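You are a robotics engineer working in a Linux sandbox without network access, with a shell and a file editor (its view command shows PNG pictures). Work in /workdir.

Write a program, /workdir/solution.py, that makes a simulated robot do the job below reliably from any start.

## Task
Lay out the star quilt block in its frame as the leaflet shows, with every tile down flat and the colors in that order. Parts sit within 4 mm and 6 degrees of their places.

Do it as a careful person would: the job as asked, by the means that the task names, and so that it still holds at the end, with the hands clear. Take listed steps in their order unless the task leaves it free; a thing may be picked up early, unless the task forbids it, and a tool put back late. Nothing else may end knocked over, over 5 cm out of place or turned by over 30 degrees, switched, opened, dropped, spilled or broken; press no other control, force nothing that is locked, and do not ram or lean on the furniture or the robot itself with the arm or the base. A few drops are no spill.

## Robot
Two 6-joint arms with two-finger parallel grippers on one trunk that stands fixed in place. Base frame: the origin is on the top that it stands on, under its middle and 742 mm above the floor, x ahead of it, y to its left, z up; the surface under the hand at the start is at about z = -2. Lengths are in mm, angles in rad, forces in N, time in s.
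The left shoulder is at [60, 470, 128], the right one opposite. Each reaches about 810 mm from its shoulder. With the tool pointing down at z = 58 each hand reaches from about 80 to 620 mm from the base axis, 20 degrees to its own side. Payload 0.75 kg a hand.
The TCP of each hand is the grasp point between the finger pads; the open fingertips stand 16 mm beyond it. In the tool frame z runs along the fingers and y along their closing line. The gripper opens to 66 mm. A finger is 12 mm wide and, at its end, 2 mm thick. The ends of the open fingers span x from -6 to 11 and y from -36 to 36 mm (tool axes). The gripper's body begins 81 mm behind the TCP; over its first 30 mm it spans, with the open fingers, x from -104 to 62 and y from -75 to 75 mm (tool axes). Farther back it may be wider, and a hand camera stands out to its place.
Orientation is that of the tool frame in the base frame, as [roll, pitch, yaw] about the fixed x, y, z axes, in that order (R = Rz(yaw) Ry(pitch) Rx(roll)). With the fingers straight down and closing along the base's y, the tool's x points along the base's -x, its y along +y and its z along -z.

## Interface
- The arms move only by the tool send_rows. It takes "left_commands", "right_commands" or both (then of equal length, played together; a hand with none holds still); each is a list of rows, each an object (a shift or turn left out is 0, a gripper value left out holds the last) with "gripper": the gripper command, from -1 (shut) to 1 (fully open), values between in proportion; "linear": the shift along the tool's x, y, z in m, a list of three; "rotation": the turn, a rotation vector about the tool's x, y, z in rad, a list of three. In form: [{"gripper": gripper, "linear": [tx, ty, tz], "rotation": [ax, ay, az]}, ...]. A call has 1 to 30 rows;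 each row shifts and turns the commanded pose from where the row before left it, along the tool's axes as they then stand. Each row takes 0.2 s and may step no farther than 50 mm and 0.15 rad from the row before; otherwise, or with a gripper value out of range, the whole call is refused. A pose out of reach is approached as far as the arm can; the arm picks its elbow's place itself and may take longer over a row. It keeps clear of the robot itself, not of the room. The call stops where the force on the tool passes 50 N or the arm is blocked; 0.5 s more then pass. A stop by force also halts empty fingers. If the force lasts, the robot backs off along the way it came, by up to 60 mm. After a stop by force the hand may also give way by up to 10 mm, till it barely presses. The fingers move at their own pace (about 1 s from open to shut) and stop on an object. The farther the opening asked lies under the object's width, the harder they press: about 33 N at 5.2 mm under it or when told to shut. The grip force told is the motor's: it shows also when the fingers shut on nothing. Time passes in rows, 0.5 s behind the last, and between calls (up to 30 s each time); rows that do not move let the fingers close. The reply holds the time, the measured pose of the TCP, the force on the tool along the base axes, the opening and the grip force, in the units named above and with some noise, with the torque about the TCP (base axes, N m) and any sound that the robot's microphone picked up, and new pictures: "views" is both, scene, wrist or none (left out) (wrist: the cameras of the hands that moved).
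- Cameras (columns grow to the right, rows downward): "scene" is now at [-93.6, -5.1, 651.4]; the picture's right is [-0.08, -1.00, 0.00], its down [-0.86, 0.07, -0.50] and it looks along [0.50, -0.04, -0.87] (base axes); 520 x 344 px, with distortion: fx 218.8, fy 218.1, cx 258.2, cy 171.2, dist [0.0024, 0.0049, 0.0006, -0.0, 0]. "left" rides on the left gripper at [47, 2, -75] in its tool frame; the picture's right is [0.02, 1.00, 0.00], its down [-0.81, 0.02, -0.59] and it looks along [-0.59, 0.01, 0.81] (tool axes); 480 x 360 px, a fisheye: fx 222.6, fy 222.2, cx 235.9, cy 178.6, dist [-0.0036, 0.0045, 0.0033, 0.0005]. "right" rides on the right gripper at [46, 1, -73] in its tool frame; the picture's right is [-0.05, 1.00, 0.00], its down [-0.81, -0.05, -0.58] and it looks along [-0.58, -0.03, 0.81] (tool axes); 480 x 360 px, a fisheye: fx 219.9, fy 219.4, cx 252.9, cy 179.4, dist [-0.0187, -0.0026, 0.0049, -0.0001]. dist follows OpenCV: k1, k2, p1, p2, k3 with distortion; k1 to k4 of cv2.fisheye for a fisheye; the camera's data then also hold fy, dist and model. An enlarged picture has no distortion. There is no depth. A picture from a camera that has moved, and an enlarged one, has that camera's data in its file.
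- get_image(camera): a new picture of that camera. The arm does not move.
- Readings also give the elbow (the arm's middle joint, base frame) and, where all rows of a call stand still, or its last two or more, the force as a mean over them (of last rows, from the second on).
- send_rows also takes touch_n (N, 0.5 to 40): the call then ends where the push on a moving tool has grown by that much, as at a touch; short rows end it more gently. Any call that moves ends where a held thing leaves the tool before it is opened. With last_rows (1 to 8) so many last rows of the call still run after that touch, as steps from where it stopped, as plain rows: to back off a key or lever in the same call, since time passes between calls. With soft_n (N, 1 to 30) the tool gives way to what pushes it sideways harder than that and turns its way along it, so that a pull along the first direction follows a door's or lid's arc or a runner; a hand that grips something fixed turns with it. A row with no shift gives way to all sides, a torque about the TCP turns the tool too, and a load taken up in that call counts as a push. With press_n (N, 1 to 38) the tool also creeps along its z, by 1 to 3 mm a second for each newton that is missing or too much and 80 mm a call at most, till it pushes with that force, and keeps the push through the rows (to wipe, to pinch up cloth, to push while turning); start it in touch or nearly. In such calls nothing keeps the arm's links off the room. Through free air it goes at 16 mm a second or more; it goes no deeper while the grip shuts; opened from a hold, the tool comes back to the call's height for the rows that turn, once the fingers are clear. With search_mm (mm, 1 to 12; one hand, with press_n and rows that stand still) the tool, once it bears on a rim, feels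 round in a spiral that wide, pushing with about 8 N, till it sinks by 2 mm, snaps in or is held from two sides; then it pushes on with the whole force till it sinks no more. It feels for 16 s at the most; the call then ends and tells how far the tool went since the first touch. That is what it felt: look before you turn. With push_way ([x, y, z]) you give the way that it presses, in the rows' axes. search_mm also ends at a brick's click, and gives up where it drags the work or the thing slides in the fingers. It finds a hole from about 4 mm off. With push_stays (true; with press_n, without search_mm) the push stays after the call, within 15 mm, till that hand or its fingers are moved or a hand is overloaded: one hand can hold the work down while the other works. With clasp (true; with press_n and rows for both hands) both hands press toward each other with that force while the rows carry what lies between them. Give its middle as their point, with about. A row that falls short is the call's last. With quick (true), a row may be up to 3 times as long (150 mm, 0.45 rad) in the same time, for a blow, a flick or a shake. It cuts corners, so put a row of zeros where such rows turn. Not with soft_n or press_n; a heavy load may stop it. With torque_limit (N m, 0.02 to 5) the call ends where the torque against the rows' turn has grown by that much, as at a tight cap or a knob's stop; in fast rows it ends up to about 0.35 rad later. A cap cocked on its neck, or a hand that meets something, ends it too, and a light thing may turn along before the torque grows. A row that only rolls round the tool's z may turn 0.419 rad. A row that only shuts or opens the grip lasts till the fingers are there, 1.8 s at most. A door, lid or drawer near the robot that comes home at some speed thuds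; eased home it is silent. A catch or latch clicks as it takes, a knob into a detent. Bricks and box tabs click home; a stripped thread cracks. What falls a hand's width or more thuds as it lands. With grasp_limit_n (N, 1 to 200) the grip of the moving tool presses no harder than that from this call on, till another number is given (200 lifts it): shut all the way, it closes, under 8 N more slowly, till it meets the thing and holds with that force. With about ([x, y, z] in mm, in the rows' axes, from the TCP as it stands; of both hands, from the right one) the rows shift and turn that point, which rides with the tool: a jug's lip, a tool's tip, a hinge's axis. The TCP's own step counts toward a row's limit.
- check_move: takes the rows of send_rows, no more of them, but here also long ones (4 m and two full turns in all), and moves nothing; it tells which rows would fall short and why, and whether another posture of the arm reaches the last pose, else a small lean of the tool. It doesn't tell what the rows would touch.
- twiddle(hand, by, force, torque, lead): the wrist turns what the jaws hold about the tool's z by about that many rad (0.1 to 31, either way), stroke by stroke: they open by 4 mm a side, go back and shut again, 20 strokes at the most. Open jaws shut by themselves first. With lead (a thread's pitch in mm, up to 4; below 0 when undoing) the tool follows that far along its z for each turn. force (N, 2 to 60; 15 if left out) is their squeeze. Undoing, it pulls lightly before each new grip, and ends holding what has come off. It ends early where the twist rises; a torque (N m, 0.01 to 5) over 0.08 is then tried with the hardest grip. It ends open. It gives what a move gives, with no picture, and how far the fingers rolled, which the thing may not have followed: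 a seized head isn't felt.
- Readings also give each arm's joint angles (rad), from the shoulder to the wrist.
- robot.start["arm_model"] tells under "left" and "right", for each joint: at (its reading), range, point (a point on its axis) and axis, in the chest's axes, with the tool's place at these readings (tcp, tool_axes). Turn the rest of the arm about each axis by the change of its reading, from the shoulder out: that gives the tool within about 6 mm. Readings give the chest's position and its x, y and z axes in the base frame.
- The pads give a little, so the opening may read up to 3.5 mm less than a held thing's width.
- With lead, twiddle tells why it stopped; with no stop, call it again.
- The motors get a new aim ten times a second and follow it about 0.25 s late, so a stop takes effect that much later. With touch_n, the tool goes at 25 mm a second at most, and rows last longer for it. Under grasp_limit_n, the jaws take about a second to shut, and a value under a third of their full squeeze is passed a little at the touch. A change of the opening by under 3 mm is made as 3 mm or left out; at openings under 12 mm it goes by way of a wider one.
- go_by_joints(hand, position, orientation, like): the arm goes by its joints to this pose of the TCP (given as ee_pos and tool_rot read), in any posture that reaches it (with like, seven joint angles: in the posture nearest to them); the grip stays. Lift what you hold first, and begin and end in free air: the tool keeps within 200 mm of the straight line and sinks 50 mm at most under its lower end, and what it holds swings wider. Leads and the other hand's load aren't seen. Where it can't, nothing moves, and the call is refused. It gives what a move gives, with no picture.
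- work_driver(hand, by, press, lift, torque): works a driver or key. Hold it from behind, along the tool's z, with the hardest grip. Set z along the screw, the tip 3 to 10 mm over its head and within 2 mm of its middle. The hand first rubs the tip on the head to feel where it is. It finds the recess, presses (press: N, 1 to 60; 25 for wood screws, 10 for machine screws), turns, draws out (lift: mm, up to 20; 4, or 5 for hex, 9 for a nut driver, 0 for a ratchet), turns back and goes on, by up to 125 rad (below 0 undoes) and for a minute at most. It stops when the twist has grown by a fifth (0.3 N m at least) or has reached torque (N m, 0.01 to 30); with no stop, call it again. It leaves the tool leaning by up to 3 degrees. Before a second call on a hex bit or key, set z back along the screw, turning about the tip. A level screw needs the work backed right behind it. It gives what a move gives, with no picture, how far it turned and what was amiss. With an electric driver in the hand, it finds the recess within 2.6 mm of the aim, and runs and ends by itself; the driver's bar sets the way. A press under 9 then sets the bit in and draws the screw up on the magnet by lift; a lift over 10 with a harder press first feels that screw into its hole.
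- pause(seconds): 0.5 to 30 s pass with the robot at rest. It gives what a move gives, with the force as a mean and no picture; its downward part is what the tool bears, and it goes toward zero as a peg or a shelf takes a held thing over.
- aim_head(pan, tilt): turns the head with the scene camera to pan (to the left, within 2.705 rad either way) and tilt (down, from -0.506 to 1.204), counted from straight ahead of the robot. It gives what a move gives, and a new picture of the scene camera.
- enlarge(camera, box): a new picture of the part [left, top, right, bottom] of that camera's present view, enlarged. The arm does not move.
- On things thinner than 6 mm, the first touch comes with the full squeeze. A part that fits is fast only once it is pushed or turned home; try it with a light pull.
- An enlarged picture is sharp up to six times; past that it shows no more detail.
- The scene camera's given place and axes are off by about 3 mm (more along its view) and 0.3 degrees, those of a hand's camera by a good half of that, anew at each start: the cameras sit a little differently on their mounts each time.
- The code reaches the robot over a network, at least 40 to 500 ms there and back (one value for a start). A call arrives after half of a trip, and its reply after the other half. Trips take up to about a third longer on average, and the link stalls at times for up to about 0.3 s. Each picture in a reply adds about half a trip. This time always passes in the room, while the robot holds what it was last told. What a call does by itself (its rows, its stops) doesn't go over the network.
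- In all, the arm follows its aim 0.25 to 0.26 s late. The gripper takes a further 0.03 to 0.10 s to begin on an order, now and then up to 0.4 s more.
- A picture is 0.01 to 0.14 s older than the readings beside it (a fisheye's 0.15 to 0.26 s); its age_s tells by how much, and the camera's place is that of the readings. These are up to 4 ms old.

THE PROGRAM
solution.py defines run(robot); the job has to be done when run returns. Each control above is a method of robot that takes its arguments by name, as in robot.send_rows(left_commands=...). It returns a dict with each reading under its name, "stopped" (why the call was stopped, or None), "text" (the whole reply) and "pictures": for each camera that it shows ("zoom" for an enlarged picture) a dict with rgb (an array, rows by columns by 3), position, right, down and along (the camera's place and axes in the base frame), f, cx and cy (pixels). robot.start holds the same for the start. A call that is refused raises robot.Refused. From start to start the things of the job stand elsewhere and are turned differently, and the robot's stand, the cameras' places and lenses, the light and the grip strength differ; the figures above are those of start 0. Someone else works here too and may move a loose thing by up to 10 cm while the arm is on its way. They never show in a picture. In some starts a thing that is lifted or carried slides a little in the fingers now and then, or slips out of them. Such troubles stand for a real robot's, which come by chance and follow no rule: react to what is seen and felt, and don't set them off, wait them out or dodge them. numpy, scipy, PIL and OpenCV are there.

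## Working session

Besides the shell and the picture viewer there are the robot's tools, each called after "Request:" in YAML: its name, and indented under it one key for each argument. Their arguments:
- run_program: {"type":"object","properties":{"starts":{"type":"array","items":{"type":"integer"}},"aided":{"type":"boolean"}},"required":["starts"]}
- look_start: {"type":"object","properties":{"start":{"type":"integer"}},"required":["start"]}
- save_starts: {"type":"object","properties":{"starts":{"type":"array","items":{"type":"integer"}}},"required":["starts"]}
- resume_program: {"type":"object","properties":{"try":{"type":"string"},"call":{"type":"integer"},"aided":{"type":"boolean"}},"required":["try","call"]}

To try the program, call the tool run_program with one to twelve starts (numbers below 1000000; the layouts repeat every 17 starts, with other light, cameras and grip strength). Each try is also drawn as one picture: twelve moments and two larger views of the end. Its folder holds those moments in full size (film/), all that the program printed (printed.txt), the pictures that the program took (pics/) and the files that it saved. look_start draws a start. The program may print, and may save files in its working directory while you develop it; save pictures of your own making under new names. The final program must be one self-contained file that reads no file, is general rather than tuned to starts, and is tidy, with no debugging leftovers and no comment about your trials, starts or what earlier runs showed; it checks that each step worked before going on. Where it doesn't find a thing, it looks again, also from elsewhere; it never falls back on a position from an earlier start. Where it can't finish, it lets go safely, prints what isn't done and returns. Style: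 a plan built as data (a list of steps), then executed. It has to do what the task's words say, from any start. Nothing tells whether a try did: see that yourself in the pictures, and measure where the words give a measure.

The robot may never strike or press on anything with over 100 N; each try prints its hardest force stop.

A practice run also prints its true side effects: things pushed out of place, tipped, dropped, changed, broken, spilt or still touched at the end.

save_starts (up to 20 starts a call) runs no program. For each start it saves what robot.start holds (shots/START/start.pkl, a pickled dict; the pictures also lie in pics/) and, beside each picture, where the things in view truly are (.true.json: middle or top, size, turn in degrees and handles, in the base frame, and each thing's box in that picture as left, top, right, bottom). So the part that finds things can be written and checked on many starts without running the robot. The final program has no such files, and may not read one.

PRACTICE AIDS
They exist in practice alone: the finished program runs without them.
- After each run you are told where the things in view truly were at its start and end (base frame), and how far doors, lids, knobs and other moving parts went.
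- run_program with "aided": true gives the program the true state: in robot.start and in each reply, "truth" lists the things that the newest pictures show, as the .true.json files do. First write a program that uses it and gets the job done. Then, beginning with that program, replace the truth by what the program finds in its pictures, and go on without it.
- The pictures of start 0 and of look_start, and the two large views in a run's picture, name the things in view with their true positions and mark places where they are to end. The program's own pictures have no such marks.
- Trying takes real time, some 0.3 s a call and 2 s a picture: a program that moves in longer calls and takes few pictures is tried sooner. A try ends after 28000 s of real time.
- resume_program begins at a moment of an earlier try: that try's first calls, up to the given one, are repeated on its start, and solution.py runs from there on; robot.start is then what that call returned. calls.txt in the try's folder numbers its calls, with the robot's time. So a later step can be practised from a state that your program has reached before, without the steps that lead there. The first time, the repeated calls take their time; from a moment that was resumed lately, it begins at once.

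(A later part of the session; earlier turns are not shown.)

```bash
cd /workdir && ls && wc -l src/*.py && cat src/a_geom.py src/b_shapes.py src/c_fit.py
```

```text
build.py
dev.py
e1.py
e2.py
ed.py
mont.py
mv.py
p1.py
pics
runs
shots
sm.py
solution.py
src
start0
t1.py
t10.py
t11.py
t12.py
t13.py
t14.py
t15.py
t16.py
t17.py
t18.py
t19.py
t2.py
t20.py
t21.py
t22.py
t23.py
t24.py
t25.py
t26.py
t27.py
t28.py
t29.py
t3.py
t30.py
t31.py
t32.py
t33.py
t34.py
t35.py
t36.py
t4.py
t5.py
t6.py
t7.py
t8.py
t9.py
tmp
  133 src/a_geom.py
  186 src/b_shapes.py
  220 src/c_fit.py
  431 src/d_scene.py
  110 src/e_arm.py
  153 src/f_motion.py
  149 src/g_plan.py
  248 src/h_hand.py
  192 src/i_job.py
   40 src/tracing.py
 1862 total
import math
from contextlib import suppress
from dataclasses import dataclass, replace
from itertools import product

import cv2
import numpy as np
from scipy.ndimage import gaussian_filter1d
from scipy.optimize import linear_sum_assignment, minimize
from scipy.spatial import ConvexHull
from scipy.spatial.transform import Rotation


# ---------------------------------------------------------------- poses

def turn(vector):
    return cv2.Rodrigues(np.array(vector, float))[0]


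def turn_of(matrix):
    return Rotation.from_matrix(matrix[:3, :3]).as_rotvec()


def pose(place=(0, 0, 0), axes=None):
    result = np.eye(4)
    result[:3, 3] = place
    if axes is not None:
        result[:3, :3] = axes
    return result


def flat_pose(x, y, z, yaw):
    return pose((x, y, z), turn((0, 0, yaw)))


def inverse(p):
    return pose(-p[:3, :3].T @ p[:3, 3], p[:3, :3].T)


def apply(p, points):
    return np.asarray(points, float) @ p[:3, :3].T + p[:3, 3]


def nudged(p, change):
    """The pose shifted and turned along its own axes."""
    return p @ pose(change[:3], turn(change[3:6]))


def difference(a, b):
    """The change that nudges pose a into pose b."""
    step = inverse(a) @ b
    return np.r_[step[:3, 3], turn_of(step)]


def offset_between(a, b):
    """The shift and the turn from pose a to pose b along the base axes."""
    return np.r_[b[:3, 3] - a[:3, 3], turn_of(b @ inverse(a))]


def raised(p, height):
    return pose((0, 0, height)) @ p


def yaw_of(p):
    return math.atan2(p[1, 0] - p[0, 1], p[0, 0] + p[1, 1])


def tilt_of(p):
    return math.acos(np.clip(p[2, 2], -1, 1))


def wrapped(angle, period=2 * math.pi):
    return (angle + period / 2) % period - period / 2


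def length(vector):
    return np.linalg.norm(vector, axis=-1)


def unit(vector):
    return vector / (length(vector)[..., None] + 1e-12)


# ---------------------------------------------------------------- cameras

class View:
    """One picture with its lens and the camera pose that was read with it."""

    def __init__(self, picture):
        self.rgb = np.ascontiguousarray(picture["rgb"])
        axes = np.column_stack([picture[k] for k in ("right", "down", "along")])
        self.pose = pose(picture["position"], Rotation.from_matrix(axes).as_matrix())
        self.focal = np.array([picture["f"], picture.get("fy", picture["f"])])
        self.centre = np.array([picture["cx"], picture["cy"]]) - 0.5
        self.dist = picture.get("dist")
        self.fisheye = picture.get("model") == "fisheye"
        self.size = np.array(self.rgb.shape[1::-1])

    def pixels(self, points):
        """Pixels of points given in the camera's frame."""
        xy, z = points[..., :2], points[..., 2]
        if self.fisheye:
            angle = np.arctan2(length(xy), z)
            bent = angle * np.polyval(np.r_[self.dist[::-1], 1], angle ** 2)
            flat = unit(xy) * bent[..., None]
        else:
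            flat = xy / np.maximum(z, 1e-3)[..., None]
            if self.dist is not None:
                r2 = (flat ** 2).sum(-1, keepdims=True)
                flat = flat * (1 + self.dist[0] * r2 + self.dist[1] * r2 ** 2)
        return flat * self.focal + self.centre

    def rays(self, pixels):
        """Viewing directions of pixels, in the camera's frame."""
        flat = (np.asarray(pixels, float) - self.centre) / self.focal
        if not self.fisheye:
            return unit(np.concatenate([flat, np.ones_like(flat[..., :1])], -1))
        angle = bent = length(flat)[..., None]
        for _ in range(5):
            angle = bent / np.polyval(np.r_[self.dist[::-1], 1], angle ** 2)
        return np.concatenate([unit(flat) * np.sin(angle), np.cos(angle)], -1)

    def project(self, points):
        return self.pixels(apply(inverse(self.pose), points))

    def on_level(self, pixels, z):
        """Where the pixels' rays meet the level plane at height z."""
        rays = self.rays(pixels) @ self.pose[:3, :3].T
        return self.pose[:3, 3] + rays * ((z - self.pose[2, 3]) / rays[..., 2:])

    def shows(self, points):
        """Which points the lens covers."""
        return unit(apply(inverse(self.pose), points))[:, 2] > 0.5


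# ---------------------------------------------------------------- shapes
# Proportions of the kit in mm, for squares of side 60; its size is measured.

THICKNESS = 7.3
KNOB_RADIUS = 6.55
KNOB_HEIGHT = 17.2
DIAMOND_HALF = 55.0
TRIANGLE_HALF = 41.95
TRIANGLE_BACK = 16.7
FRAME_INNER = 105.05
FRAME_OUTER = 123.0
RIM_HEIGHT = 6.3
FLOOR_HEIGHT = 9.8
WALL_SHADOW = 1.1


FACE, FOOT, KNOB = range(3)
COLOURS = ("navy", "pink", "teal", "yellow")
KINDS = ("square", "triangle", *COLOURS)


def corners_of(kind):
    """A tile's outline round its knob, counterclockwise."""
    if kind == "square":
        return 30.0 * np.array([(1, 1), (-1, 1), (-1, -1), (1, -1)])
    if kind == "triangle":
        return TRIANGLE_HALF * np.array([(1, 0), (0, 1), (-1, 0)]) - (0, TRIANGLE_BACK)
    narrow = math.tan(math.pi / 8)
    return DIAMOND_HALF * np.array([(1, 0), (0, narrow), (-1, 0), (0, -narrow)])


def period_of(kind):
    return {"square": math.pi / 2, "triangle": 2 * math.pi}.get(kind, math.pi)


def sides_of(corners):
    """Start, end and outward normal of each side of an outline."""
    ends = np.roll(corners, -1, 0)
    return zip(corners, ends, unit(ends - corners)[:, ::-1] * (1, -1))


def gap_between(a, b):
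    """Gap between two convex outlines, below zero where they overlap."""
    return max(((other - start) @ normal).min()
               for own, other in ((a, b), (b, a)) for start, _, normal in sides_of(own))


def prism(corners, low, high):
    """A convex solid as planes (n, d), with n.p <= d inside."""
    walls = [(*normal, 0, normal @ start) for start, _, normal in sides_of(corners)]
    return np.array(walls + [(0, 0, 1, high), (0, 0, -1, -low)], float)


def line(start, end, spacing=2.0):
    start, end = np.array(start, float), np.array(end, float)
    count = max(4, int(length(end - start) / spacing))
    return np.linspace(start, end, count + 1)[1:-1]


def circle(count):
    angles = np.arange(count) * 2 * math.pi / count
    return np.column_stack([np.cos(angles), np.sin(angles)])


@dataclass(eq=False)
class Tile:
    """A tile; its origin is the foot of the knob, on the top face."""
    kind: str
    scale: float
    pose: np.ndarray
    seated: bool = False
    failures: int = 0
    slides: int = 0

    def at(self, new_pose):
        return Tile(self.kind, self.scale, new_pose)

    @property
    def place(self):
        return self.pose[:3, 3]

    def corners(self, z=0.0):
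        flat = corners_of(self.kind)
        return apply(self.pose, np.c_[flat, np.full(len(flat), z)] * self.scale)

    def solids(self):
        return [prism(corners_of(self.kind), -THICKNESS, 0),
                prism(KNOB_RADIUS * circle(10), 0, KNOB_HEIGHT)]

    def face(self):
        """Points spread over the top face."""
        rim = np.vstack([line((*a, 0), (*b, 0), 4) for a, b, _ in sides_of(corners_of(self.kind))])
        return np.vstack([rim * share for share in (0.55, 0.7, 0.85)])

    def knob(self):
        return line((0, 0, 0.4 * KNOB_HEIGHT), (0, 0, KNOB_HEIGHT), 1)

    def edges(self, eye):
        """Runs of points on the edges that show from eye, each with the part that it bounds."""
        runs = []
        for start, end, normal in sides_of(corners_of(self.kind)):
            runs.append((line((*start, 0), (*end, 0)), FACE))
            if normal @ (eye[:2] - start) > 0:
                runs.append((line((*start, -THICKNESS), (*end, -THICKNESS)), FOOT))
        toward = math.atan2(eye[1], eye[0])
        half = math.acos(min(1.0, KNOB_RADIUS / max(length(eye[:2]), 1e-6)))

        def round_knob(angle, z):
            return np.array([KNOB_RADIUS * math.cos(toward + angle),
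                             KNOB_RADIUS * math.sin(toward + angle), z])

        shoulder = KNOB_HEIGHT - 1.65
        far = np.linspace(half, 2 * math.pi - half, int(24 - 7 * half))
        runs.append((np.array([round_knob(a, shoulder) for a in far]), KNOB))
        if half > 1.1:
            runs.append((np.array([round_knob(a, 0) for a in np.linspace(-1, 1, 8)]), KNOB))
            runs.append((line(round_knob(half, 0), round_knob(half, shoulder)), KNOB))
            runs.append((line(round_knob(-half, shoulder), round_knob(-half, 0)), KNOB))
        return runs


@dataclass(eq=False)
class Frame:
    """The frame; its origin is the middle of its floor."""
    scale: float
    pose: np.ndarray

    def outward(self, points):
        """How far the points lie toward the nearest side, to compare with FRAME_INNER and FRAME_OUTER."""
        return abs(apply(inverse(self.pose), points)[..., :2]).max(-1) / self.scale

    def solids(self):
        bar = np.array([(FRAME_OUTER, -FRAME_OUTER), (FRAME_OUTER, FRAME_OUTER),
                        (FRAME_INNER, FRAME_OUTER), (FRAME_INNER, -FRAME_OUTER)])
        return [prism(bar @ turn((0, 0, k * math.pi / 2))[:2, :2], -FLOOR_HEIGHT, RIM_HEIGHT)
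                for k in range(4)]

    def face(self):
        middle = corners_of("square") * (FRAME_INNER + FRAME_OUTER) / 60
        return np.vstack([line((*a, RIM_HEIGHT), (*b, RIM_HEIGHT), 4) for a, b, _ in sides_of(middle)])

    def edges(self, eye):
        runs = []
        for a, b, normal in sides_of(corners_of("square") / 30):
            def edge(half, z, start=a, end=b):
                return line((*start * half, z), (*end * half, z), 3)
            outside = normal @ eye[:2]
            runs.append((edge(FRAME_OUTER, -FLOOR_HEIGHT if outside > FRAME_OUTER else RIM_HEIGHT), FACE))
            runs.append((edge(FRAME_INNER, RIM_HEIGHT)[::-1], FACE))
            if outside < FRAME_INNER:
                runs.append((edge(FRAME_INNER, -WALL_SHADOW)[::-1], FOOT))
        return runs


FINGER_END = 16.0
PAD_MIDDLE = 2.8


@dataclass(eq=False)
class Fingers:
    """The two fingers as the hand's camera sees them; the origin is the TCP."""
    opening: float
    pose: np.ndarray
    scale: float = 1.0

    def both(self, points):
        shifted = np.array(points, float) + (0, self.opening / 2, 0)
        return [shifted, shifted[::-1] * (1, -1, 1)]

    def solids(self):
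        blade = [(x, y, FINGER_END) for x in (-2, 8.3) for y in (-0.3, 2)]
        blade += [(x, y, -43.5) for x, y in ((25, 0), (25, 18), (20, 28), (-21, 20), (-21, 0))]
        root = [(x, y, z) for x in (-30, 26) for y in (0, 38) for z in (-42.5, -58)]
        return [ConvexHull(p).equations * (1, 1, 1, -1) for p in self.both(blade) + self.both(root)]

    def face(self):
        return np.vstack(self.both(line((11, 2, 8), (20.5, 8, -25))))

    def edges(self, _eye):
        """The outline of the fully open fingers."""
        back = line((17.2, 21.2, -28.6), (8.2, 1.75, FINGER_END), 1.5)
        end = line((8, -0.3, FINGER_END), (-1, -0.2, FINGER_END), 1.0)
        inner = line((-1.2, -0.4, FINGER_END), (-13.2, 2.8, -19.7), 1.5)
        return [(run, FACE) for run in self.both(back) + self.both(end) + self.both(inner)]


# ---------------------------------------------------------------- fitting shapes to pictures

# Brightness, red against green and yellow against blue, from logarithms of RGB.
OPPONENT = np.array([(1 / 3, 1 / 3, 1 / 3), (1, -1, 0), (0.5, 0.5, -1)], np.float32)
EDGE_WEIGHTS = np.array([1.0, 1.5, 2.0], np.float32)


def tint(rgb):
    return np.log(np.asarray(rgb, np.float32) + 12) @ OPPONENT.T


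def sample(image, pixels):
    grid = np.asarray(pixels, np.float32)
    grid = grid[None] if grid.ndim == 2 else grid
    values = cv2.remap(image, grid, None, cv2.INTER_LINEAR, borderMode=cv2.BORDER_REPLICATE)
    return values[0] if np.ndim(pixels) == 2 else values


def hidden(points, eye, body, margin):
    """Which points lie behind or within the body, grown by margin, as seen from eye."""
    back = inverse(body.pose)
    origin = apply(back, eye) / body.scale
    ways = apply(back, points) / body.scale - origin
    result = np.zeros(len(points), bool)
    for planes in body.solids():
        rate = ways @ planes[:, :3].T + 1e-12
        reach = (planes[:, 3] + margin - planes[:, :3] @ origin) / rate
        enter = np.where(rate < 0, reach, 0).max(1)
        leave = np.where(rate > 0, reach, 1).min(1)
        result |= enter < leave
    return result


def within(points, body):
    local = apply(inverse(body.pose), points) / body.scale
    return np.any([(local @ planes[:, :3].T < planes[:, 3]).all(1) for planes in body.solids()], 0)


def on_joints(points, ways, parts, body, others):
    """Which edge points of the body have another thing close beside them, with a dark joint between."""
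    up = body.pose[:3, 2]
    beyond = points + 4 * np.cross(unit(ways), up) + np.where(parts == FOOT, 2.5, -2.5)[:, None] * up
    near = [o for o in others if o is not body and not isinstance(o, Fingers) and length((o.pose - body.pose)[:3, 3]) < 150]
    return (parts != KNOB) & np.any([within(beyond, other) for other in near], 0)


def visible(view, points, body, others):
    eye = view.pose[:3, 3]
    pixels = view.project(points)
    good = ((pixels > 4) & (pixels < view.size - 5)).all(1) & view.shows(points)
    good &= ~hidden(points, eye, body, -0.8)
    for other in others:
        if other is not body and good.any():
            good[good] = ~hidden(points[good], eye, other, 0.6)
    return good


class Edges:
    """The visible edge points of some bodies, with the picture's profile across each."""

    def __init__(self, view, bodies, others):
        self.view, self.image = view, view.rgb.astype(np.float32)
        eye = view.pose[:3, 3]
        columns = []
        for number, body in enumerate(bodies):
            found = body.edges(apply(inverse(body.pose), eye) / body.scale)
            counts = [len(run) for run, _ in found]
            spots = apply(body.pose, np.vstack([run for run, _ in found] + [body.face()]) * body.scale)
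            good, seen = np.split(visible(view, spots, body, others), [sum(counts)])
            spots, face = np.split(spots, [sum(counts)])
            if seen.sum() < 3:
                continue
            ways = np.vstack([np.gradient(run, axis=0) for run, _ in found]) @ body.pose[:3, :3].T
            runs = np.repeat(100 * number + np.arange(len(found)), counts)
            parts = np.repeat([part for _, part in found], counts)
            joints = on_joints(spots, ways, parts, body, others)
            good &= ~joints | (parts == FACE)
            palette = np.full((3, 3), np.nan)
            palette[FACE] = self.colour_at(face[seen])
            if KNOB in parts[good]:
                palette[KNOB] = self.colour_at(apply(body.pose, body.knob() * body.scale))
            columns.append([column[good] for column in (spots, ways, runs, parts, joints, palette[parts])])
        self.count = sum(len(column[0]) for column in columns)
        if self.count:
            self.points, ways, self.runs, self.parts, self.joints, self.colours = map(np.concatenate, zip(*columns))
            self.pixels = view.project(self.points)
            along = view.project(self.points + 0.1 * ways) - self.pixels
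            self.normals = unit(along)[:, ::-1] * (-1, 1)
            self.weights = np.minimum(1.0, 10 * length(along) / 3) * np.select([self.parts == KNOB, self.joints], [1.5, 0.5], 1)

    def colour_at(self, points):
        return np.median(tint(sample(self.image, self.view.project(points))), 0)

    def quality(self, agreement):
        """The mean of how well all free edges, the worst side of the face, and the knob agree."""
        def share(chosen):
            return (agreement * self.weights)[chosen].sum() / (self.weights[chosen].sum() + 1e-9)

        overall = share(~self.joints)
        sides = [(self.runs == run) & ~self.joints for run in np.unique(self.runs[self.parts == FACE])]
        worst = min([share(side) for side in sides if side.sum() > 7], default=overall)
        return (overall + worst + (share(self.parts == KNOB) if KNOB in self.parts else overall)) / 3

    def profiles(self, offsets, smoothing):
        grid = self.pixels[:, None] + self.normals[:, None] * offsets[:, None]
        beside = self.normals[:, None, ::-1] * (1, -1)
        values = sum(sample(self.image, grid + k * beside) for k in (-1, 0, 1)) / 3
        for run in np.unique(self.runs):
            values[self.runs == run] = gaussian_filter1d(values[self.runs == run], smoothing, 0)
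        return values

    def strength(self, reach):
        """How much like the wanted edge the picture is at each half pixel across it, 0 to 1."""
        offsets = np.arange(-reach, reach + 0.25, 0.5)
        values = tint(self.profiles(offsets, 1.5))
        slope = length(gaussian_filter1d(values, 1.6, 1, order=1) * EDGE_WEIGHTS) * 2 * ~self.joints[:, None]
        inside = np.roll(gaussian_filter1d(values, 2, 1), 6, 1)
        unlike = length((inside - self.colours[:, None]) / (0.5, 0.25, 0.25))
        likeness = np.where(np.isnan(unlike), 0.6, 0.25 + 0.75 / (1 + unlike ** 2))
        result = slope / (slope + 0.08) * likeness
        result[:, :6] = result[:, -3:] = np.median(result)
        return result

    def peaks(self):
        """Offset in pixels and steepness of the picture's edge next to each point."""
        offsets = np.arange(-5, 5.1, 0.25)
        values = self.profiles(offsets, 1.0)
        values = (values / (values[:, 14:27].mean((1, 2), keepdims=True) + 12)) @ OPPONENT.T
        change = gaussian_filter1d(values, 2.4, 1, order=1)
        slope = length(change * EDGE_WEIGHTS) * 4
        tops = (slope > np.roll(slope, 1, 1)) & (slope >= np.roll(slope, -1, 1))
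        # At a joint, the body's own edge is the one where the picture darkens outward.
        tops &= (abs(offsets) < 3.1) & (~self.joints[:, None] | (change[..., 0] < 0))
        best = (tops * np.sqrt(slope) * np.exp(-offsets ** 2 / 4)).argmax(1)
        left, middle, right = (slope[np.arange(self.count), best + k] for k in (-1, 0, 1))
        fine = np.clip(0.5 * (left - right) / (left - 2 * middle + right - 1e-9), -1, 1)
        return offsets[best] + 0.25 * fine, np.where(tops.any(1), middle, 0)

    def jacobian(self, anchor):
        """Pixels that each edge point moves across its edge per shift, turn and growth at anchor."""
        arms = self.points - anchor[:3, 3]
        pull = np.column_stack([((self.view.project(self.points + 0.01 * axis) - self.pixels)
                                 * self.normals).sum(1) / 0.01 for axis in np.eye(3)])
        return np.column_stack([pull @ anchor[:3, :3], np.cross(arms, pull) @ anchor[:3, :3],
                                (pull * arms).sum(1)])


def search(edges, jacobian, start, seed):
    """The likeliest change, in standard deviations, by annealed random search."""
    random = np.random.default_rng(seed)
    spread = np.sqrt(np.average((jacobian ** 2).sum(1), weights=edges.weights))
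    reach = int(np.clip(3.5 * spread + 5, 8, 70))
    skip = 1 + edges.count // 300
    strength = (edges.strength(reach) * edges.weights[:, None])[::skip] * skip
    jacobian = jacobian[::skip].astype(np.float32)
    rows = np.arange(len(strength)) * strength.shape[1]

    def ranked(changes, blur):
        table = gaussian_filter1d(strength, 2 * blur, 1).ravel()
        shifts = (changes - start).astype(np.float32) @ jacobian.T
        columns = np.clip(2 * (shifts + reach) + 0.5, 0, 4 * reach).astype(np.int32)
        return changes[np.argsort(0.25 * (changes ** 2).sum(1) - table[columns + rows].sum(1))]

    trials = random.normal(size=(3000, 7)) * 1.2
    for width in np.geomspace(max(0.3 * spread, 0.7), 0.4, 9):
        elite = ranked(np.vstack([start, trials]), width)[:60]
        a, b, c = elite[random.integers(60, size=(3, 1000))]
        trials = np.vstack([elite, a + (b - c) * random.uniform(0.1, 0.8, (1000, 1))])
    best = trials[0]
    for way in np.linalg.svd(jacobian, full_matrices=False)[2][2:]:
        best = ranked(best + np.linspace(-3, 3, 121)[:, None] * way, 0.4)[0]
    return best


@dataclass
class Fit:
    """The outcome of fit; change and doubt hold shift, turn and growth along the anchor's axes."""
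    motion: np.ndarray
    change: np.ndarray
    doubt: np.ndarray
    support: float = 0.0
    quality: float = 0.0
    count: float = 0.0


def fit(view, bodies, anchor, spread, others=(), searches=1, seed=0):
    """Move the bodies as one, about anchor, till their edges lie on those of the picture.

    spread holds the expected shifts, turns and growth along the anchor's axes, or their covariance.
    """
    root = np.diag(spread) if np.ndim(spread) == 1 else np.linalg.cholesky(spread)
    root = np.pad(root, (0, 7 - len(root)))
    state = np.zeros(7)
    result = nothing = Fit(np.eye(4), np.zeros(7), root @ root.T)
    for stage in range(searches + 3):
        moved = [replace(b, pose=result.motion @ b.pose, scale=b.scale * (1 + result.change[6])) for b in bodies]
        edges = Edges(view, moved, moved + list(others))
        if edges.count < 12:
            return nothing
        jacobian = edges.jacobian(pose((result.motion @ anchor)[:3, 3], anchor[:3, :3])) @ root
        normal, agreement = np.eye(7), np.zeros(edges.count)
        if stage < searches:
            state = search(edges, jacobian, state, seed)
        else:
            offsets, slopes = edges.peaks()
            clear = slopes ** 2 / (slopes ** 2 + 0.04 ** 2)
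            step = np.zeros(7)
            for width in (1.2, 0.8, 0.6, 0.5):
                weights = 2 * edges.weights * clear / (1 + ((offsets - jacobian @ step) / width) ** 2) ** 2
                normal = jacobian.T @ (jacobian * weights[:, None]) + np.eye(7)
                step = np.linalg.solve(normal, jacobian.T @ (weights * offsets) - state)
            state = state + step
            agreement = clear / (1 + ((offsets - jacobian @ step) / 0.9) ** 4)
        count = agreement @ edges.weights
        result = Fit(nudged(anchor, root @ state) @ inverse(anchor), root @ state,
                     root @ np.linalg.solve(normal, root.T),
                     count / edges.weights.sum(), edges.quality(agreement), count)
    return result
```

```bash
cd /workdir && cat src/d_scene.py src/e_arm.py
```

```text
# ---------------------------------------------------------------- finding things in the scene

# The scene is mapped as if the board were at this height; each arm learns how its readings differ.
BOARD_Z = 5.0
TABLE_Z = BOARD_Z - 9.5
STAND_LEAN = 0.45
MAP_STEP = 2.0
MAP_X = np.arange(-70, 760, MAP_STEP)
MAP_Y = np.arange(-660, 660, MAP_STEP)


def map_place(row, column):
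    return np.stack([MAP_X[0] + row * MAP_STEP, MAP_Y[0] + column * MAP_STEP], -1)


def top_view(views, z):
    """The work area as seen from above, rows along x and columns along y."""
    grid = np.stack(np.meshgrid(MAP_X, MAP_Y, [z], indexing="ij"), -1)[:, :, 0]
    total, weight = np.zeros(grid.shape, np.float32), np.full(grid.shape[:2], 1e-6, np.float32)
    for view in views:
        pixels = view.project(grid)
        share = np.clip(np.minimum(pixels, view.size - 1 - pixels).min(-1), 0, 40)
        total += sample(cv2.GaussianBlur(view.rgb, (0, 0), 0.6), pixels) * share[..., None]
        weight += share
    return total / weight[..., None]


def find_frame(top, z):
    """A first guess of the frame: the squarest light patch within a dark rim."""
    light = cv2.GaussianBlur(tint(top)[..., 0], (0, 0), 1)
    best, frame = 0.85, None
    for level in np.linspace(*np.percentile(light[light > 2.6], (5, 95)), 14):
        contours, _ = cv2.findContours(np.uint8(light > level), cv2.RETR_LIST, cv2.CHAIN_APPROX_NONE)
        for contour in contours:
            (column, row), (a, b), angle = cv2.minAreaRect(contour)
            scale = (a + b) * MAP_STEP / 4 / FRAME_INNER
            if 0.75 < scale < 1.3:
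                squareness = -cv2.contourArea(contour, oriented=True) / max(a, b) ** 2
                if squareness > best:
                    yaw = wrapped(-math.radians(angle), math.pi / 2)
                    best, frame = squareness, Frame(scale, flat_pose(*map_place(row, column), z, yaw))
    return frame


# Each diamond's hue as a direction in the red-green, yellow-blue plane, and its least saturation.
HUES = {"navy": (-105, 0.25), "pink": (0, 0.45), "teal": (-152, 0.5), "yellow": (81, 0.75)}


def ramp(value, width):
    return np.clip(0.5 + value / width, 0, 1)


def hue_likeness(tints, colour):
    hue, least = HUES[colour]
    off = wrapped(np.degrees(np.arctan2(tints[..., 2], tints[..., 1])) - hue, 360)
    return ramp(25 - abs(off), 12) * ramp(length(tints[..., 1:]) / least - 1, 0.4)


def stencil(corners, size, grow=0.0):
    """An outline, grown by so many mm, drawn into a map patch round the origin."""
    fine = np.zeros((4 * size, 4 * size), np.uint8)
    points = np.int32(np.round(corners[:, ::-1] * 4 / MAP_STEP + 2 * size - 0.5))
    cv2.fillPoly(fine, [points], 1)
    if grow:
        cv2.polylines(fine, [points], True, 1, int(8 * grow / MAP_STEP))
    return cv2.resize(np.float32(fine), (size, size), interpolation=cv2.INTER_AREA)


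def likeness_maps(tints, kind):
    """Maps of where the top view, as tints against the mat, has this kind's colour."""
    if kind in HUES:
        return [hue_likeness(tints * gain, kind) for gain in (0.8, 1.15)]
    warmth = cv2.GaussianBlur(tints[..., 1] / 2 + tints[..., 2], (0, 0), 0.8)
    light = ramp(tints[..., 0] - 0.25, 0.2) * ramp(0.3 - abs(tints[..., 1]), 0.1)
    return [light * ramp(limit - warmth, 0.06) for limit in (0.14, 0.21, 0.28, 0.35, 0.42)]


def tile_guesses(tints, kind, scale, z):
    """Poses at which the top view looks like a tile of this kind, the best first."""
    best, best_yaw = np.zeros((2, *tints.shape[:2]), np.float32)
    maps = [np.float32(m) for m in likeness_maps(tints, kind)]
    for yaw in np.arange(0, period_of(kind), math.pi / 18):
        corners = corners_of(kind) * scale @ turn((0, 0, -yaw))[:2, :2]
        inside = stencil(corners, 71)
        ring = stencil(corners, 71, 10) - stencil(corners, 71, 3)
        for likeness in maps:
            score = cv2.filter2D(likeness, -1, inside / inside.sum() - ring / ring.sum())
            best_yaw[score > best] = yaw
            best = np.maximum(best, score)
    rows, columns = np.nonzero((best > 0.3) & (best == cv2.dilate(best, np.ones((17, 17)))))
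    order = np.argsort(-best[rows, columns])
    return [(best[r, c], Tile(kind, scale, flat_pose(*map_place(r, c), z, best_yaw[r, c])))
            for r, c in zip(rows[order], columns[order])]


def map_pixels(points):
    return (np.asarray(points)[..., 1::-1] - (MAP_Y[0], MAP_X[0])) / MAP_STEP


def tints_against_mat(top, frame):
    beside = [(x, side * y, 0) for x in range(-90, 91, 6) for y in range(140, 330, 6) for side in (-1, 1)]
    tints = tint(top)
    return tints - np.median(sample(tints, map_pixels(apply(frame.pose, np.array(beside) * frame.scale))), 0)


@dataclass
class Board:
    """The grey board under the frame: its axes, its least and greatest x, y, and the leaflet's foot behind it."""
    pose: np.ndarray
    extent: np.ndarray
    stand: tuple


def find_board(tints, frame):
    grid = np.stack(np.meshgrid(MAP_X, MAP_Y, [BOARD_Z], indexing="ij"), -1)[:, :, 0]
    grey = (abs(tints[..., 0] + 0.25) < 0.55) & (length(tints[..., 1:]) < 0.13) & (robot_gap(grid) > 10)
    _, patches = cv2.connectedComponents(cv2.morphologyEx(np.uint8(grey), cv2.MORPH_OPEN, np.ones((5, 5))))
    local = apply(inverse(frame.pose), grid)[..., :2]
    beside = (abs(local) < (90, 250)).all(-1) & (abs(local[..., 1]) > 140) & (patches > 0)
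    points = local[np.isin(patches, patches[beside])]
    points = np.vstack([points, [(-130, -130), (130, 130)]])
    extent = np.percentile(points, (0.5, 99.5), axis=0) + [(-3, -6), (3, 6)]
    return Board(frame.pose, extent, find_stand(tints, frame, extent[1, 0]))


def find_stand(tints, frame, start):
    """The leaflet's foot beyond x = start, along the frame's axes: its x, and the y of both ends."""
    def contrast(points, across):
        a, b = (sample(tints, map_pixels(apply(frame.pose, points + side * np.array(across)))) for side in (-5, 5))
        return length(np.median(a - b, 0) * (0.5, 1.5, 2))

    foot = max(start + np.arange(10, 60), key=lambda x: contrast(line((x, -130, 0), (x, 130, 0)), (1, 0, 0)))
    ends = [max(side * np.arange(120, 340, 2),
                key=lambda y: contrast(line((foot + 2, y, 0), (foot + 16, y, 0)), (0, 1, 0))) for side in (-1, 1)]
    return foot, *ends


def robot_gap(points):
    """Distance in the plane from the robot's own feet: two shoulder plates and the head's post."""
    x, y = points[..., 0], abs(points[..., 1])
    return np.minimum(np.hypot(np.maximum(x - 160, 0), np.maximum(368 - y, 0)), np.hypot(x, y) - 55)


def read_star(view):
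    """The four colours counterclockwise from the right, in the leaflet's picture of the finished block."""
    tints = tint(cv2.GaussianBlur(view.rgb, (0, 0), 0.8))
    paper = np.median(tints[tints[..., 0] > np.percentile(tints[..., 0], 75)], 0)
    best, order = 0.35, None
    for darker in (0.4, 0.55, 0.7, 0.85, 1.0):
        dark = cv2.morphologyEx(np.uint8(tints[..., 0] < paper[0] - darker), cv2.MORPH_OPEN, np.ones((3, 3)))
        for contour in cv2.findContours(dark, cv2.RETR_LIST, cv2.CHAIN_APPROX_SIMPLE)[0]:
            hull = cv2.convexHull(contour)
            quad = np.float32(cv2.approxPolyDP(hull, 0.04 * cv2.arcLength(hull, True), True)[:, 0])
            if len(quad) != 4 or cv2.contourArea(quad) < 900:
                continue
            quad = quad[np.argsort(np.arctan2(*(quad - quad.mean(0)).T[::-1]))]
            warp = cv2.getPerspectiveTransform(np.float32([(-1, 1), (1, 1), (1, -1), (-1, -1)]), quad)

            def tints_at(points, warp=warp):
                return sample(tints, cv2.perspectiveTransform(np.float32([points]), warp)[0])

            white = np.median(tints_at([(x, y) for x in (-1.15, 1.15) for y in np.linspace(-0.8, 0.8, 9)]), 0)
            points = [np.outer(np.linspace(0.2, 0.7, 16), way) for way in circle(16)[1::2]]
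            votes = np.array([[hue_likeness(1.5 * (tints_at(p) - white), c).mean() for c in COLOURS] for p in points])
            picks = votes.argmax(1)
            if len(set(picks)) == 4 and (picks[:4] == picks[4:]).all() and votes.max(1).mean() > best:
                best, order = votes.max(1).mean(), [COLOURS[k] for k in picks[:4]]
    return order


def tile_count(kind):
    return 2 if kind in COLOURS else 4


def least_quality(kind):
    return 0.4 if kind in COLOURS else 0.55


def fit_tile(view, tile, spread, others=(), searches=1):
    result = fit(view, [tile], tile.pose, spread, others, searches)
    return tile.at(result.motion @ tile.pose), result


def match_tile(view, guess, spread, others, spins=()):
    """Like fit_tile, but from several leans and turns of the guess while the match is poor."""
    def starts():
        yield guess
        for spin in spins:
            yield guess.at(nudged(guess.pose, (0, 0, 0, 0, 0, spin)))
        for way in circle(6):
            yield guess.at(nudged(flat_pose(*best[0].place, yaw_of(best[0].pose)), (0, 0, 0, *(0.22 * way), 0)))

    best = None
    for start in starts():
        found = fit_tile(view, start, spread, others, 2)
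        if best is None or found[1].quality > best[1].quality:
            best = found
        if best[1].quality > 0.85:
            break
    return best


def follow_tile(view, guess, spread, others):
    """Fit a tile close to the guess, or farther off where that matches clearly better."""
    near = fit_tile(view, guess, spread, others)
    if near[1].quality > 0.75:
        return near
    far = match_tile(view, guess, np.maximum(spread, (3, 3, 3, 0.08, 0.08, 0.12)), others)
    return far if far[1].quality > near[1].quality + 0.15 else near


class Scene:
    """The frame, the board and the tiles as the head camera shows them."""

    def __init__(self, robot):
        self.robot = robot
        self.mount = np.eye(4)
        self.wide = self.top = self.frame = self.board = None
        self.tiles = []

    def view(self, picture):
        view = View(picture)
        view.pose = view.pose @ self.mount
        return view

    @property
    def eye(self):
        return self.view(self.wide).pose[:3, 3]

    def aim(self, pan, tilt):
        self.wide = self.robot.aim_head(pan=pan, tilt=tilt)["pictures"]["scene"]
        self.robot.pause(seconds=0.5)

    def enlarge(self, middle, half):
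        size = View(self.wide).size
        half = np.clip(half, size / 12, size / 2 - 2)
        middle = np.clip(middle, half + 1, size - half - 1)
        box = [int(round(v)) for v in (*(middle - half), *(middle + half))]
        return self.view(self.robot.enlarge(camera="scene", box=box)["pictures"]["zoom"])

    def zoom(self, points):
        pixels = self.view(self.wide).project(points)
        return self.enlarge((pixels.min(0) + pixels.max(0)) / 2, np.ptp(pixels, axis=0) / 2 + 3)

    def zoom_on_frame(self, width=1.1):
        return self.zoom(apply(self.frame.pose, self.frame.face() * self.frame.scale * width))

    def survey(self):
        """Take a new top view, pieced together from enlarged pictures."""
        wide = self.view(self.wide)
        corners = wide.project([(x, y, 0) for x in (MAP_X[0], MAP_X[-1]) for y in (-480, 480)])
        low, high = np.clip([corners.min(0), corners.max(0)], 0, wide.size)
        step = (high - low) / (3, 2)
        views = [self.enlarge(low + step * (i + 0.5, j + 0.5), step / 2 + 5) for i in range(3) for j in range(2)]
        self.top = top_view(views, BOARD_Z)

    def locate_frame(self):
        """Find the frame, and from its square shape the lean of the camera on its mount."""
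        self.survey()
        self.frame = find_frame(self.top, BOARD_Z + FLOOR_HEIGHT)
        if self.frame is None:
            return False
        view = self.zoom_on_frame()
        result = fit(view, [self.frame], self.frame.pose, (4, 4, 0, 0.008, 0.008, 0.02, 0.02), searches=2)
        if result.support < 0.45:
            return False
        seen = result.motion @ self.frame.pose
        self.frame = Frame(self.frame.scale * (1 + result.change[6]), flat_pose(*seen[:3, 3], yaw_of(seen)))
        self.mount = self.mount @ inverse(view.pose) @ self.frame.pose @ inverse(seen) @ view.pose
        self.survey()
        self.board = find_board(tints_against_mat(self.top, self.frame), self.frame)
        return True

    def read_leaflet(self):
        for middle in (-70, 0, 70, -170, 170):
            area = [(x, middle + y, 0) for x in (180, 370) for y in (-170, 170)]
            order = read_star(self.zoom(apply(self.frame.pose, area)))
            if order:
                return order
        return None

    def ground(self, points):
        """Height of the table, the board or the frame under the points."""
        local = apply(inverse(self.board.pose), points)[..., :2]
        on_board = ((local > self.board.extent[0]) & (local < self.board.extent[1])).all(-1)
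        out, floor = self.frame.outward(points), self.frame.pose[2, 3]
        return np.select([out < FRAME_INNER, out < FRAME_OUTER, on_board],
                         [floor, floor + RIM_HEIGHT * self.frame.scale, BOARD_Z], TABLE_Z)

    def upright_gap(self, points):
        """Distance of the points from the leaflet, the head's post and the shoulders."""
        x, y, z = np.moveaxis(apply(inverse(self.board.pose), points), -1, 0)
        foot, right, left = self.board.stand
        leaflet = np.maximum(0.9 * (foot + STAND_LEAN * (z + FLOOR_HEIGHT) - x), np.maximum(right - y, y - left))
        x, y = points[..., 0], abs(points[..., 1])
        return np.minimum(leaflet, np.minimum(np.hypot(x, y) - 40, np.hypot(x - 60, y - 470) - 65))

    def clearance(self, points):
        """Distance of the points from what stands up, and above the knobs of any tiles."""
        tops = self.ground(points) + (THICKNESS + KNOB_HEIGHT) * self.frame.scale
        return np.minimum(self.upright_gap(points), 2 * (points[..., 2] - tops))

    def grounded(self, tile, others):
        """The tile moved along the line of sight till it rests on what is under it."""
        sight = tile.place - self.eye
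        for _ in range(2):
            under = tile.corners(-THICKNESS)
            if tilt_of(tile.pose) < 0.06:
                under = (under + under.mean(0)) / 2
            else:
                under = under[[under[:, 2].argmin()]]
            level = self.ground(under)
            level += THICKNESS * np.any([within(np.c_[under[:, :2], level + 3], other) for other in others], 0)
            tile = tile.at(pose(sight * (level - under[:, 2]).max() / sight[2]) @ tile.pose)
        return tile

    def measure(self, guess):
        """The tile near the guess as a new picture shows it, and the quality of the match."""
        view, others = self.zoom(guess.corners()), self.others_than(guess)
        spins = (2.36, -2.36) if guess.kind == "triangle" else ()
        tile, free = match_tile(view, guess, (7, 7, 4, 0.12, 0.12, 0.1), others, spins)
        level = self.grounded(tile.at(flat_pose(*tile.place, yaw_of(tile.pose))), others)
        level, flat = fit_tile(view, level, (1.5, 1.5, 0, 0, 0, 0.03), others)
        if flat.quality > free.quality - 0.08:
            return level, flat.quality
        return self.grounded(tile, others), free.quality

    def missing(self, kind):
        return tile_count(kind) - sum(t.kind == kind for t in self.tiles)

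    def find_tiles(self, kind):
        """Add the tiles of this kind that the top view shows."""
        def known(tile):
            alike = (kind,) if kind in COLOURS else ("square", "triangle")
            return any(length((t.place - tile.place)[:2]) < 25 for t in self.tiles if t.kind in alike)

        if self.missing(kind):
            tints = tints_against_mat(self.top, self.frame)
            for _, guess in tile_guesses(tints, kind, self.frame.scale, BOARD_Z)[:20]:
                guess = self.grounded(guess, [])
                if self.missing(kind) and not known(guess) and robot_gap(guess.place) > -10:
                    tile, quality = self.measure(guess)
                    trace("guess", kind, guess.place, quality)
                    if quality > least_quality(kind) and not known(tile):
                        self.tiles.append(tile)

    def in_frame(self, tile):
        return self.frame.outward(apply(tile.pose, tile.face() * tile.scale / 0.85)).min() < FRAME_INNER + 3

    def others_than(self, tile):
        return [self.frame] + [t for t in self.tiles if t is not tile]

    def neighbours(self, tile, at):
        return [t for t in self.tiles if t.seated and t is not tile and length(t.place - at[:3, 3]) < 130]

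    def gaps(self, tile, at):
        """The gaps that the tile has at this pose, seen from above: to the four walls and to each neighbour."""
        back = inverse(self.frame.pose)
        own = apply(back, tile.at(at).corners(-THICKNESS))[:, :2]
        return np.r_[FRAME_INNER * self.frame.scale - np.r_[own.max(0), -own.min(0)],
                     [gap_between(own, apply(back, t.corners())[:, :2]) for t in self.neighbours(tile, at)]]

    def roomiest(self, tile, goal):
        """The pose near the goal at which the tile is easiest to lower between its neighbours."""
        def moved(change):
            return nudged(goal, (*change[:2], 0, 0, 0, change[2] / 50))

        def crowding(change):
            return np.exp(-self.gaps(tile, moved(change)) / 0.75).sum() + (change ** 2).sum() / 2500

        return moved(minimize(crowding, np.zeros(3), bounds=[(-6, 6)] * 3, options={"maxiter": 15}).x)

    def follow_frame(self):
        """Take a picture of the frame, and move it and its tiles in the map if it has shifted."""
        view = self.zoom_on_frame()
        result = fit(view, [self.frame], self.frame.pose, (1.5, 1.5, 0, 0, 0, 0.006), self.tiles)
        trace("frame", result.change[:6] * DEG, result.support)
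        if result.support < 0.55:
            self.shift_frame(self.seek_frame())
            view = self.zoom_on_frame()
            result = fit(view, [self.frame], self.frame.pose, (1.5, 1.5, 0, 0, 0, 0.006), self.tiles)
        if result.support > 0.45 and length(result.change[[0, 1, 5]] * (1, 1, 100)) > 0.8:
            self.shift_frame(result.motion)
        return view

    def seek_frame(self):
        """The motion that best brings the frame's outline onto a wider picture."""
        view, trials = self.zoom_on_frame(2.2), []
        for x, y in product(range(-100, 101, 50), repeat=2):
            start = replace(self.frame, pose=pose((x, y, 0)) @ self.frame.pose)
            result = fit(view, [start], start.pose, (18, 18, 0, 0, 0, 0.12), searches=2)
            trials.append((result.count, result.motion @ pose((x, y, 0))))
        return max(trials, key=lambda trial: trial[0])[1]

    def shift_frame(self, motion):
        for thing in [t for t in self.tiles if t.seated] + [self.frame]:
            thing.pose = motion @ thing.pose

    def update(self, tile, found, quality):
        """Keep a tile's new pose, or forget the tile if it did not show."""
        trace("seen", tile.kind, difference(tile.pose, found.pose) * DEG, quality, "#", CALLS[1])
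        if quality > least_quality(tile.kind):
            tile.pose = found.pose
        else:
            self.tiles.remove(tile)

    def find_missing(self):
        if any(map(self.missing, KINDS)):
            self.survey()
            for kind in KINDS:
                self.find_tiles(kind)

    def review_loose(self):
        """Look again at the tiles that are not laid, and search for any that no longer show."""
        for tile in [t for t in self.tiles if not t.seated]:
            self.update(tile, *self.measure(tile))
        self.find_missing()

    def review_laid(self):
        """Look again at the laid tiles; one that matches poorly still counts, unless it turns up elsewhere."""
        view, laid = self.follow_frame(), [t for t in self.tiles if t.seated]
        for tile in laid:
            found, result = fit_tile(view, tile, (1.2, 1.2, 0, 0, 0, 0.012), self.others_than(tile))
            self.update(tile, found, result.quality)
        self.find_missing()
        for tile in laid:
            same = [t for t in self.tiles if t.kind == tile.kind and length(t.place - tile.place) < 6]
            if tile not in self.tiles and (same or self.missing(tile.kind)):
                self.tiles = [t for t in self.tiles if t not in same] + [tile]


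# ---------------------------------------------------------------- the arms' geometry

WAIST, SHOULDER, ELBOW, ROLL, PITCH, SPIN = range(6)
DOWN = np.diag([-1.0, 1.0, -1.0])
FLANGE = np.array([(0, 0, 1), (0, 1, 0), (-1, 0, 0)], float)


def about(axis, angles):
    """Rotations by the angles about the x, y or z axis (0, 1 or 2)."""
    i, j = (axis + 1) % 3, (axis + 2) % 3
    result = np.zeros(np.shape(angles) + (3, 3))
    result[..., axis, axis] = 1
    result[..., i, i] = result[..., j, j] = np.cos(angles)
    result[..., j, i], result[..., i, j] = np.sin(angles), -np.sin(angles)
    return result


class Chain:
    """The kinematics of one arm as its motors read it. At angles of zero it points straight ahead."""

    def __init__(self, start, side):
        model = start["arm_model"][side]
        chest = pose(start["chest position"], np.transpose(start["chest axes"]))
        tool = chest @ pose(model["tcp"], np.transpose(model["tool_axes"]))
        points = np.vstack([apply(chest, model["point"])[[1, 3, 5]], tool[:3, 3]])
        self.shoulder, self.links = points[0], length(np.diff(points, axis=0))
        used = [0, 1, 3, 4, 5, 6]
        offset = (self.joints(tool) - np.array(model["at"])[used]) * (0, 1, 1, 0, 1, 0)
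        self.low, self.high = np.array(model["range"])[used].T + offset

    def tool(self, joints):
        upper = about(2, joints[WAIST]) @ about(1, joints[SHOULDER])
        fore = upper @ about(1, joints[ELBOW])
        hand = fore @ about(0, joints[ROLL]) @ about(1, joints[PITCH]) @ about(0, joints[SPIN])
        return pose(self.shoulder + self.links @ [upper[:, 0], fore[:, 0], hand[:, 0]], hand @ FLANGE)

    def joints(self, tools):
        """Joint angles for one or many tool poses; out of reach, the elbow comes out straight."""
        upper, fore, hand = self.links
        wrist = tools[..., :3, 3] - hand * tools[..., :3, 2] - self.shoulder
        waist = np.arctan2(wrist[..., 1], wrist[..., 0])
        elbow = np.arccos(np.clip((length(wrist) ** 2 - upper ** 2 - fore ** 2) / (2 * upper * fore), -1, 1))
        shoulder = -(np.arctan2(wrist[..., 2], length(wrist[..., :2]))
                     + np.arctan2(fore * np.sin(elbow), upper + fore * np.cos(elbow)))
        rest = about(1, -shoulder - elbow) @ about(2, -waist) @ tools[..., :3, :3] @ FLANGE.T
        return np.stack([waist, shoulder, elbow, np.arctan2(rest[..., 1, 0], -rest[..., 2, 0]),
                         np.arccos(np.clip(rest[..., 0, 0], -1, 1)),
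                         np.arctan2(rest[..., 0, 1], rest[..., 0, 2])], -1)

    def jacobian(self, joints):
        """Shift of the fingertips and turn of the tool, in the base frame, per turn of each joint."""
        tips = [nudged(self.tool(joints + step), (0, 0, FINGER_END, 0, 0, 0)) for step in 1e-4 * np.eye(7, 6, -1)]
        return np.column_stack([offset_between(tips[0], tip) / 1e-4 for tip in tips[1:]])


class Calibration:
    """A Kalman filter for where the tool truly is in the scene's map, given the joint readings."""

    MAP, SCALE, ZEROS, SAG, MOUNT, LOCAL = np.s_[:6, 6, 7:13, 13:16, 16:22, 22:28]
    SPREAD = np.r_[5, 5, 5, [0.007] * 3, 0.012, 0.015, 0.015, 0.02, 0.045, 0.045, 0.045, [0.008] * 3,
                   [0.8] * 3, [0.004] * 3, [0.5] * 3, [0.003] * 3]
    READING_NOISE = np.r_[[0.25] * 3, [0.001] * 3]

    def __init__(self, chain, head):
        self.chain, self.head = chain, np.array(head)
        self.state = np.zeros(len(self.SPREAD))
        self.doubt = np.diag(self.SPREAD ** 2)
        self.last_joints = np.zeros(6)

    @property
    def scale(self):
        return 1 + self.state[self.SCALE]

    def bends(self, joints, state):
        a, b, c = state[self.SAG]
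        upper, fore = np.cos(joints[..., 1:2]), np.cos(joints[..., 1:2] + joints[..., 2:3])
        return state[self.ZEROS] + upper * (0, a, 0, 0, 0, 0) + fore * (0, b, c, 0, 0, 0)

    def tool(self, joints, state=None):
        state = self.state if state is None else state
        tool = nudged(self.chain.tool(joints + self.bends(joints, state)), state[self.MOUNT] + state[self.LOCAL])
        tool = nudged(np.eye(4), state[self.MAP]) @ tool
        tool[:3, 3] += state[self.SCALE] * (tool[:3, 3] - self.head)
        return tool

    def joints(self, tools):
        tools = np.array(tools)
        tools[..., :3, 3] = self.head + (tools[..., :3, 3] - self.head) / self.scale
        hand = nudged(np.eye(4), self.state[self.MOUNT] + self.state[self.LOCAL])
        bent = self.chain.joints(inverse(nudged(np.eye(4), self.state[self.MAP])) @ tools @ inverse(hand))
        return bent - self.bends(bent - self.bends(bent, self.state), self.state)

    def expect(self, joints):
        """Move on to these joints; give the tool pose's change per state and its covariance."""
        kept = np.ones(len(self.state))
        kept[self.LOCAL] = math.exp(-0.05 - length(joints - self.last_joints))
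        self.state, self.last_joints = self.state * kept, joints
        self.doubt = self.doubt * np.outer(kept, kept) + np.diag((1 - kept ** 2) * self.SPREAD ** 2)
        tool = self.tool(joints)
        slopes = np.column_stack([difference(tool, self.tool(joints, self.state + step)) / 1e-5
                                  for step in 1e-5 * np.eye(len(self.state))])
        return slopes, slopes @ self.doubt @ slopes.T + np.diag(self.READING_NOISE ** 2)

    def learn(self, slopes, expected, change, remaining):
        """Take in that the tool was seen off by change, which narrowed its covariance to remaining."""
        gain = self.doubt @ slopes.T @ np.linalg.inv(expected)
        self.state = self.state + gain @ change
        self.doubt = self.doubt - gain @ (expected - remaining) @ gain.T
```

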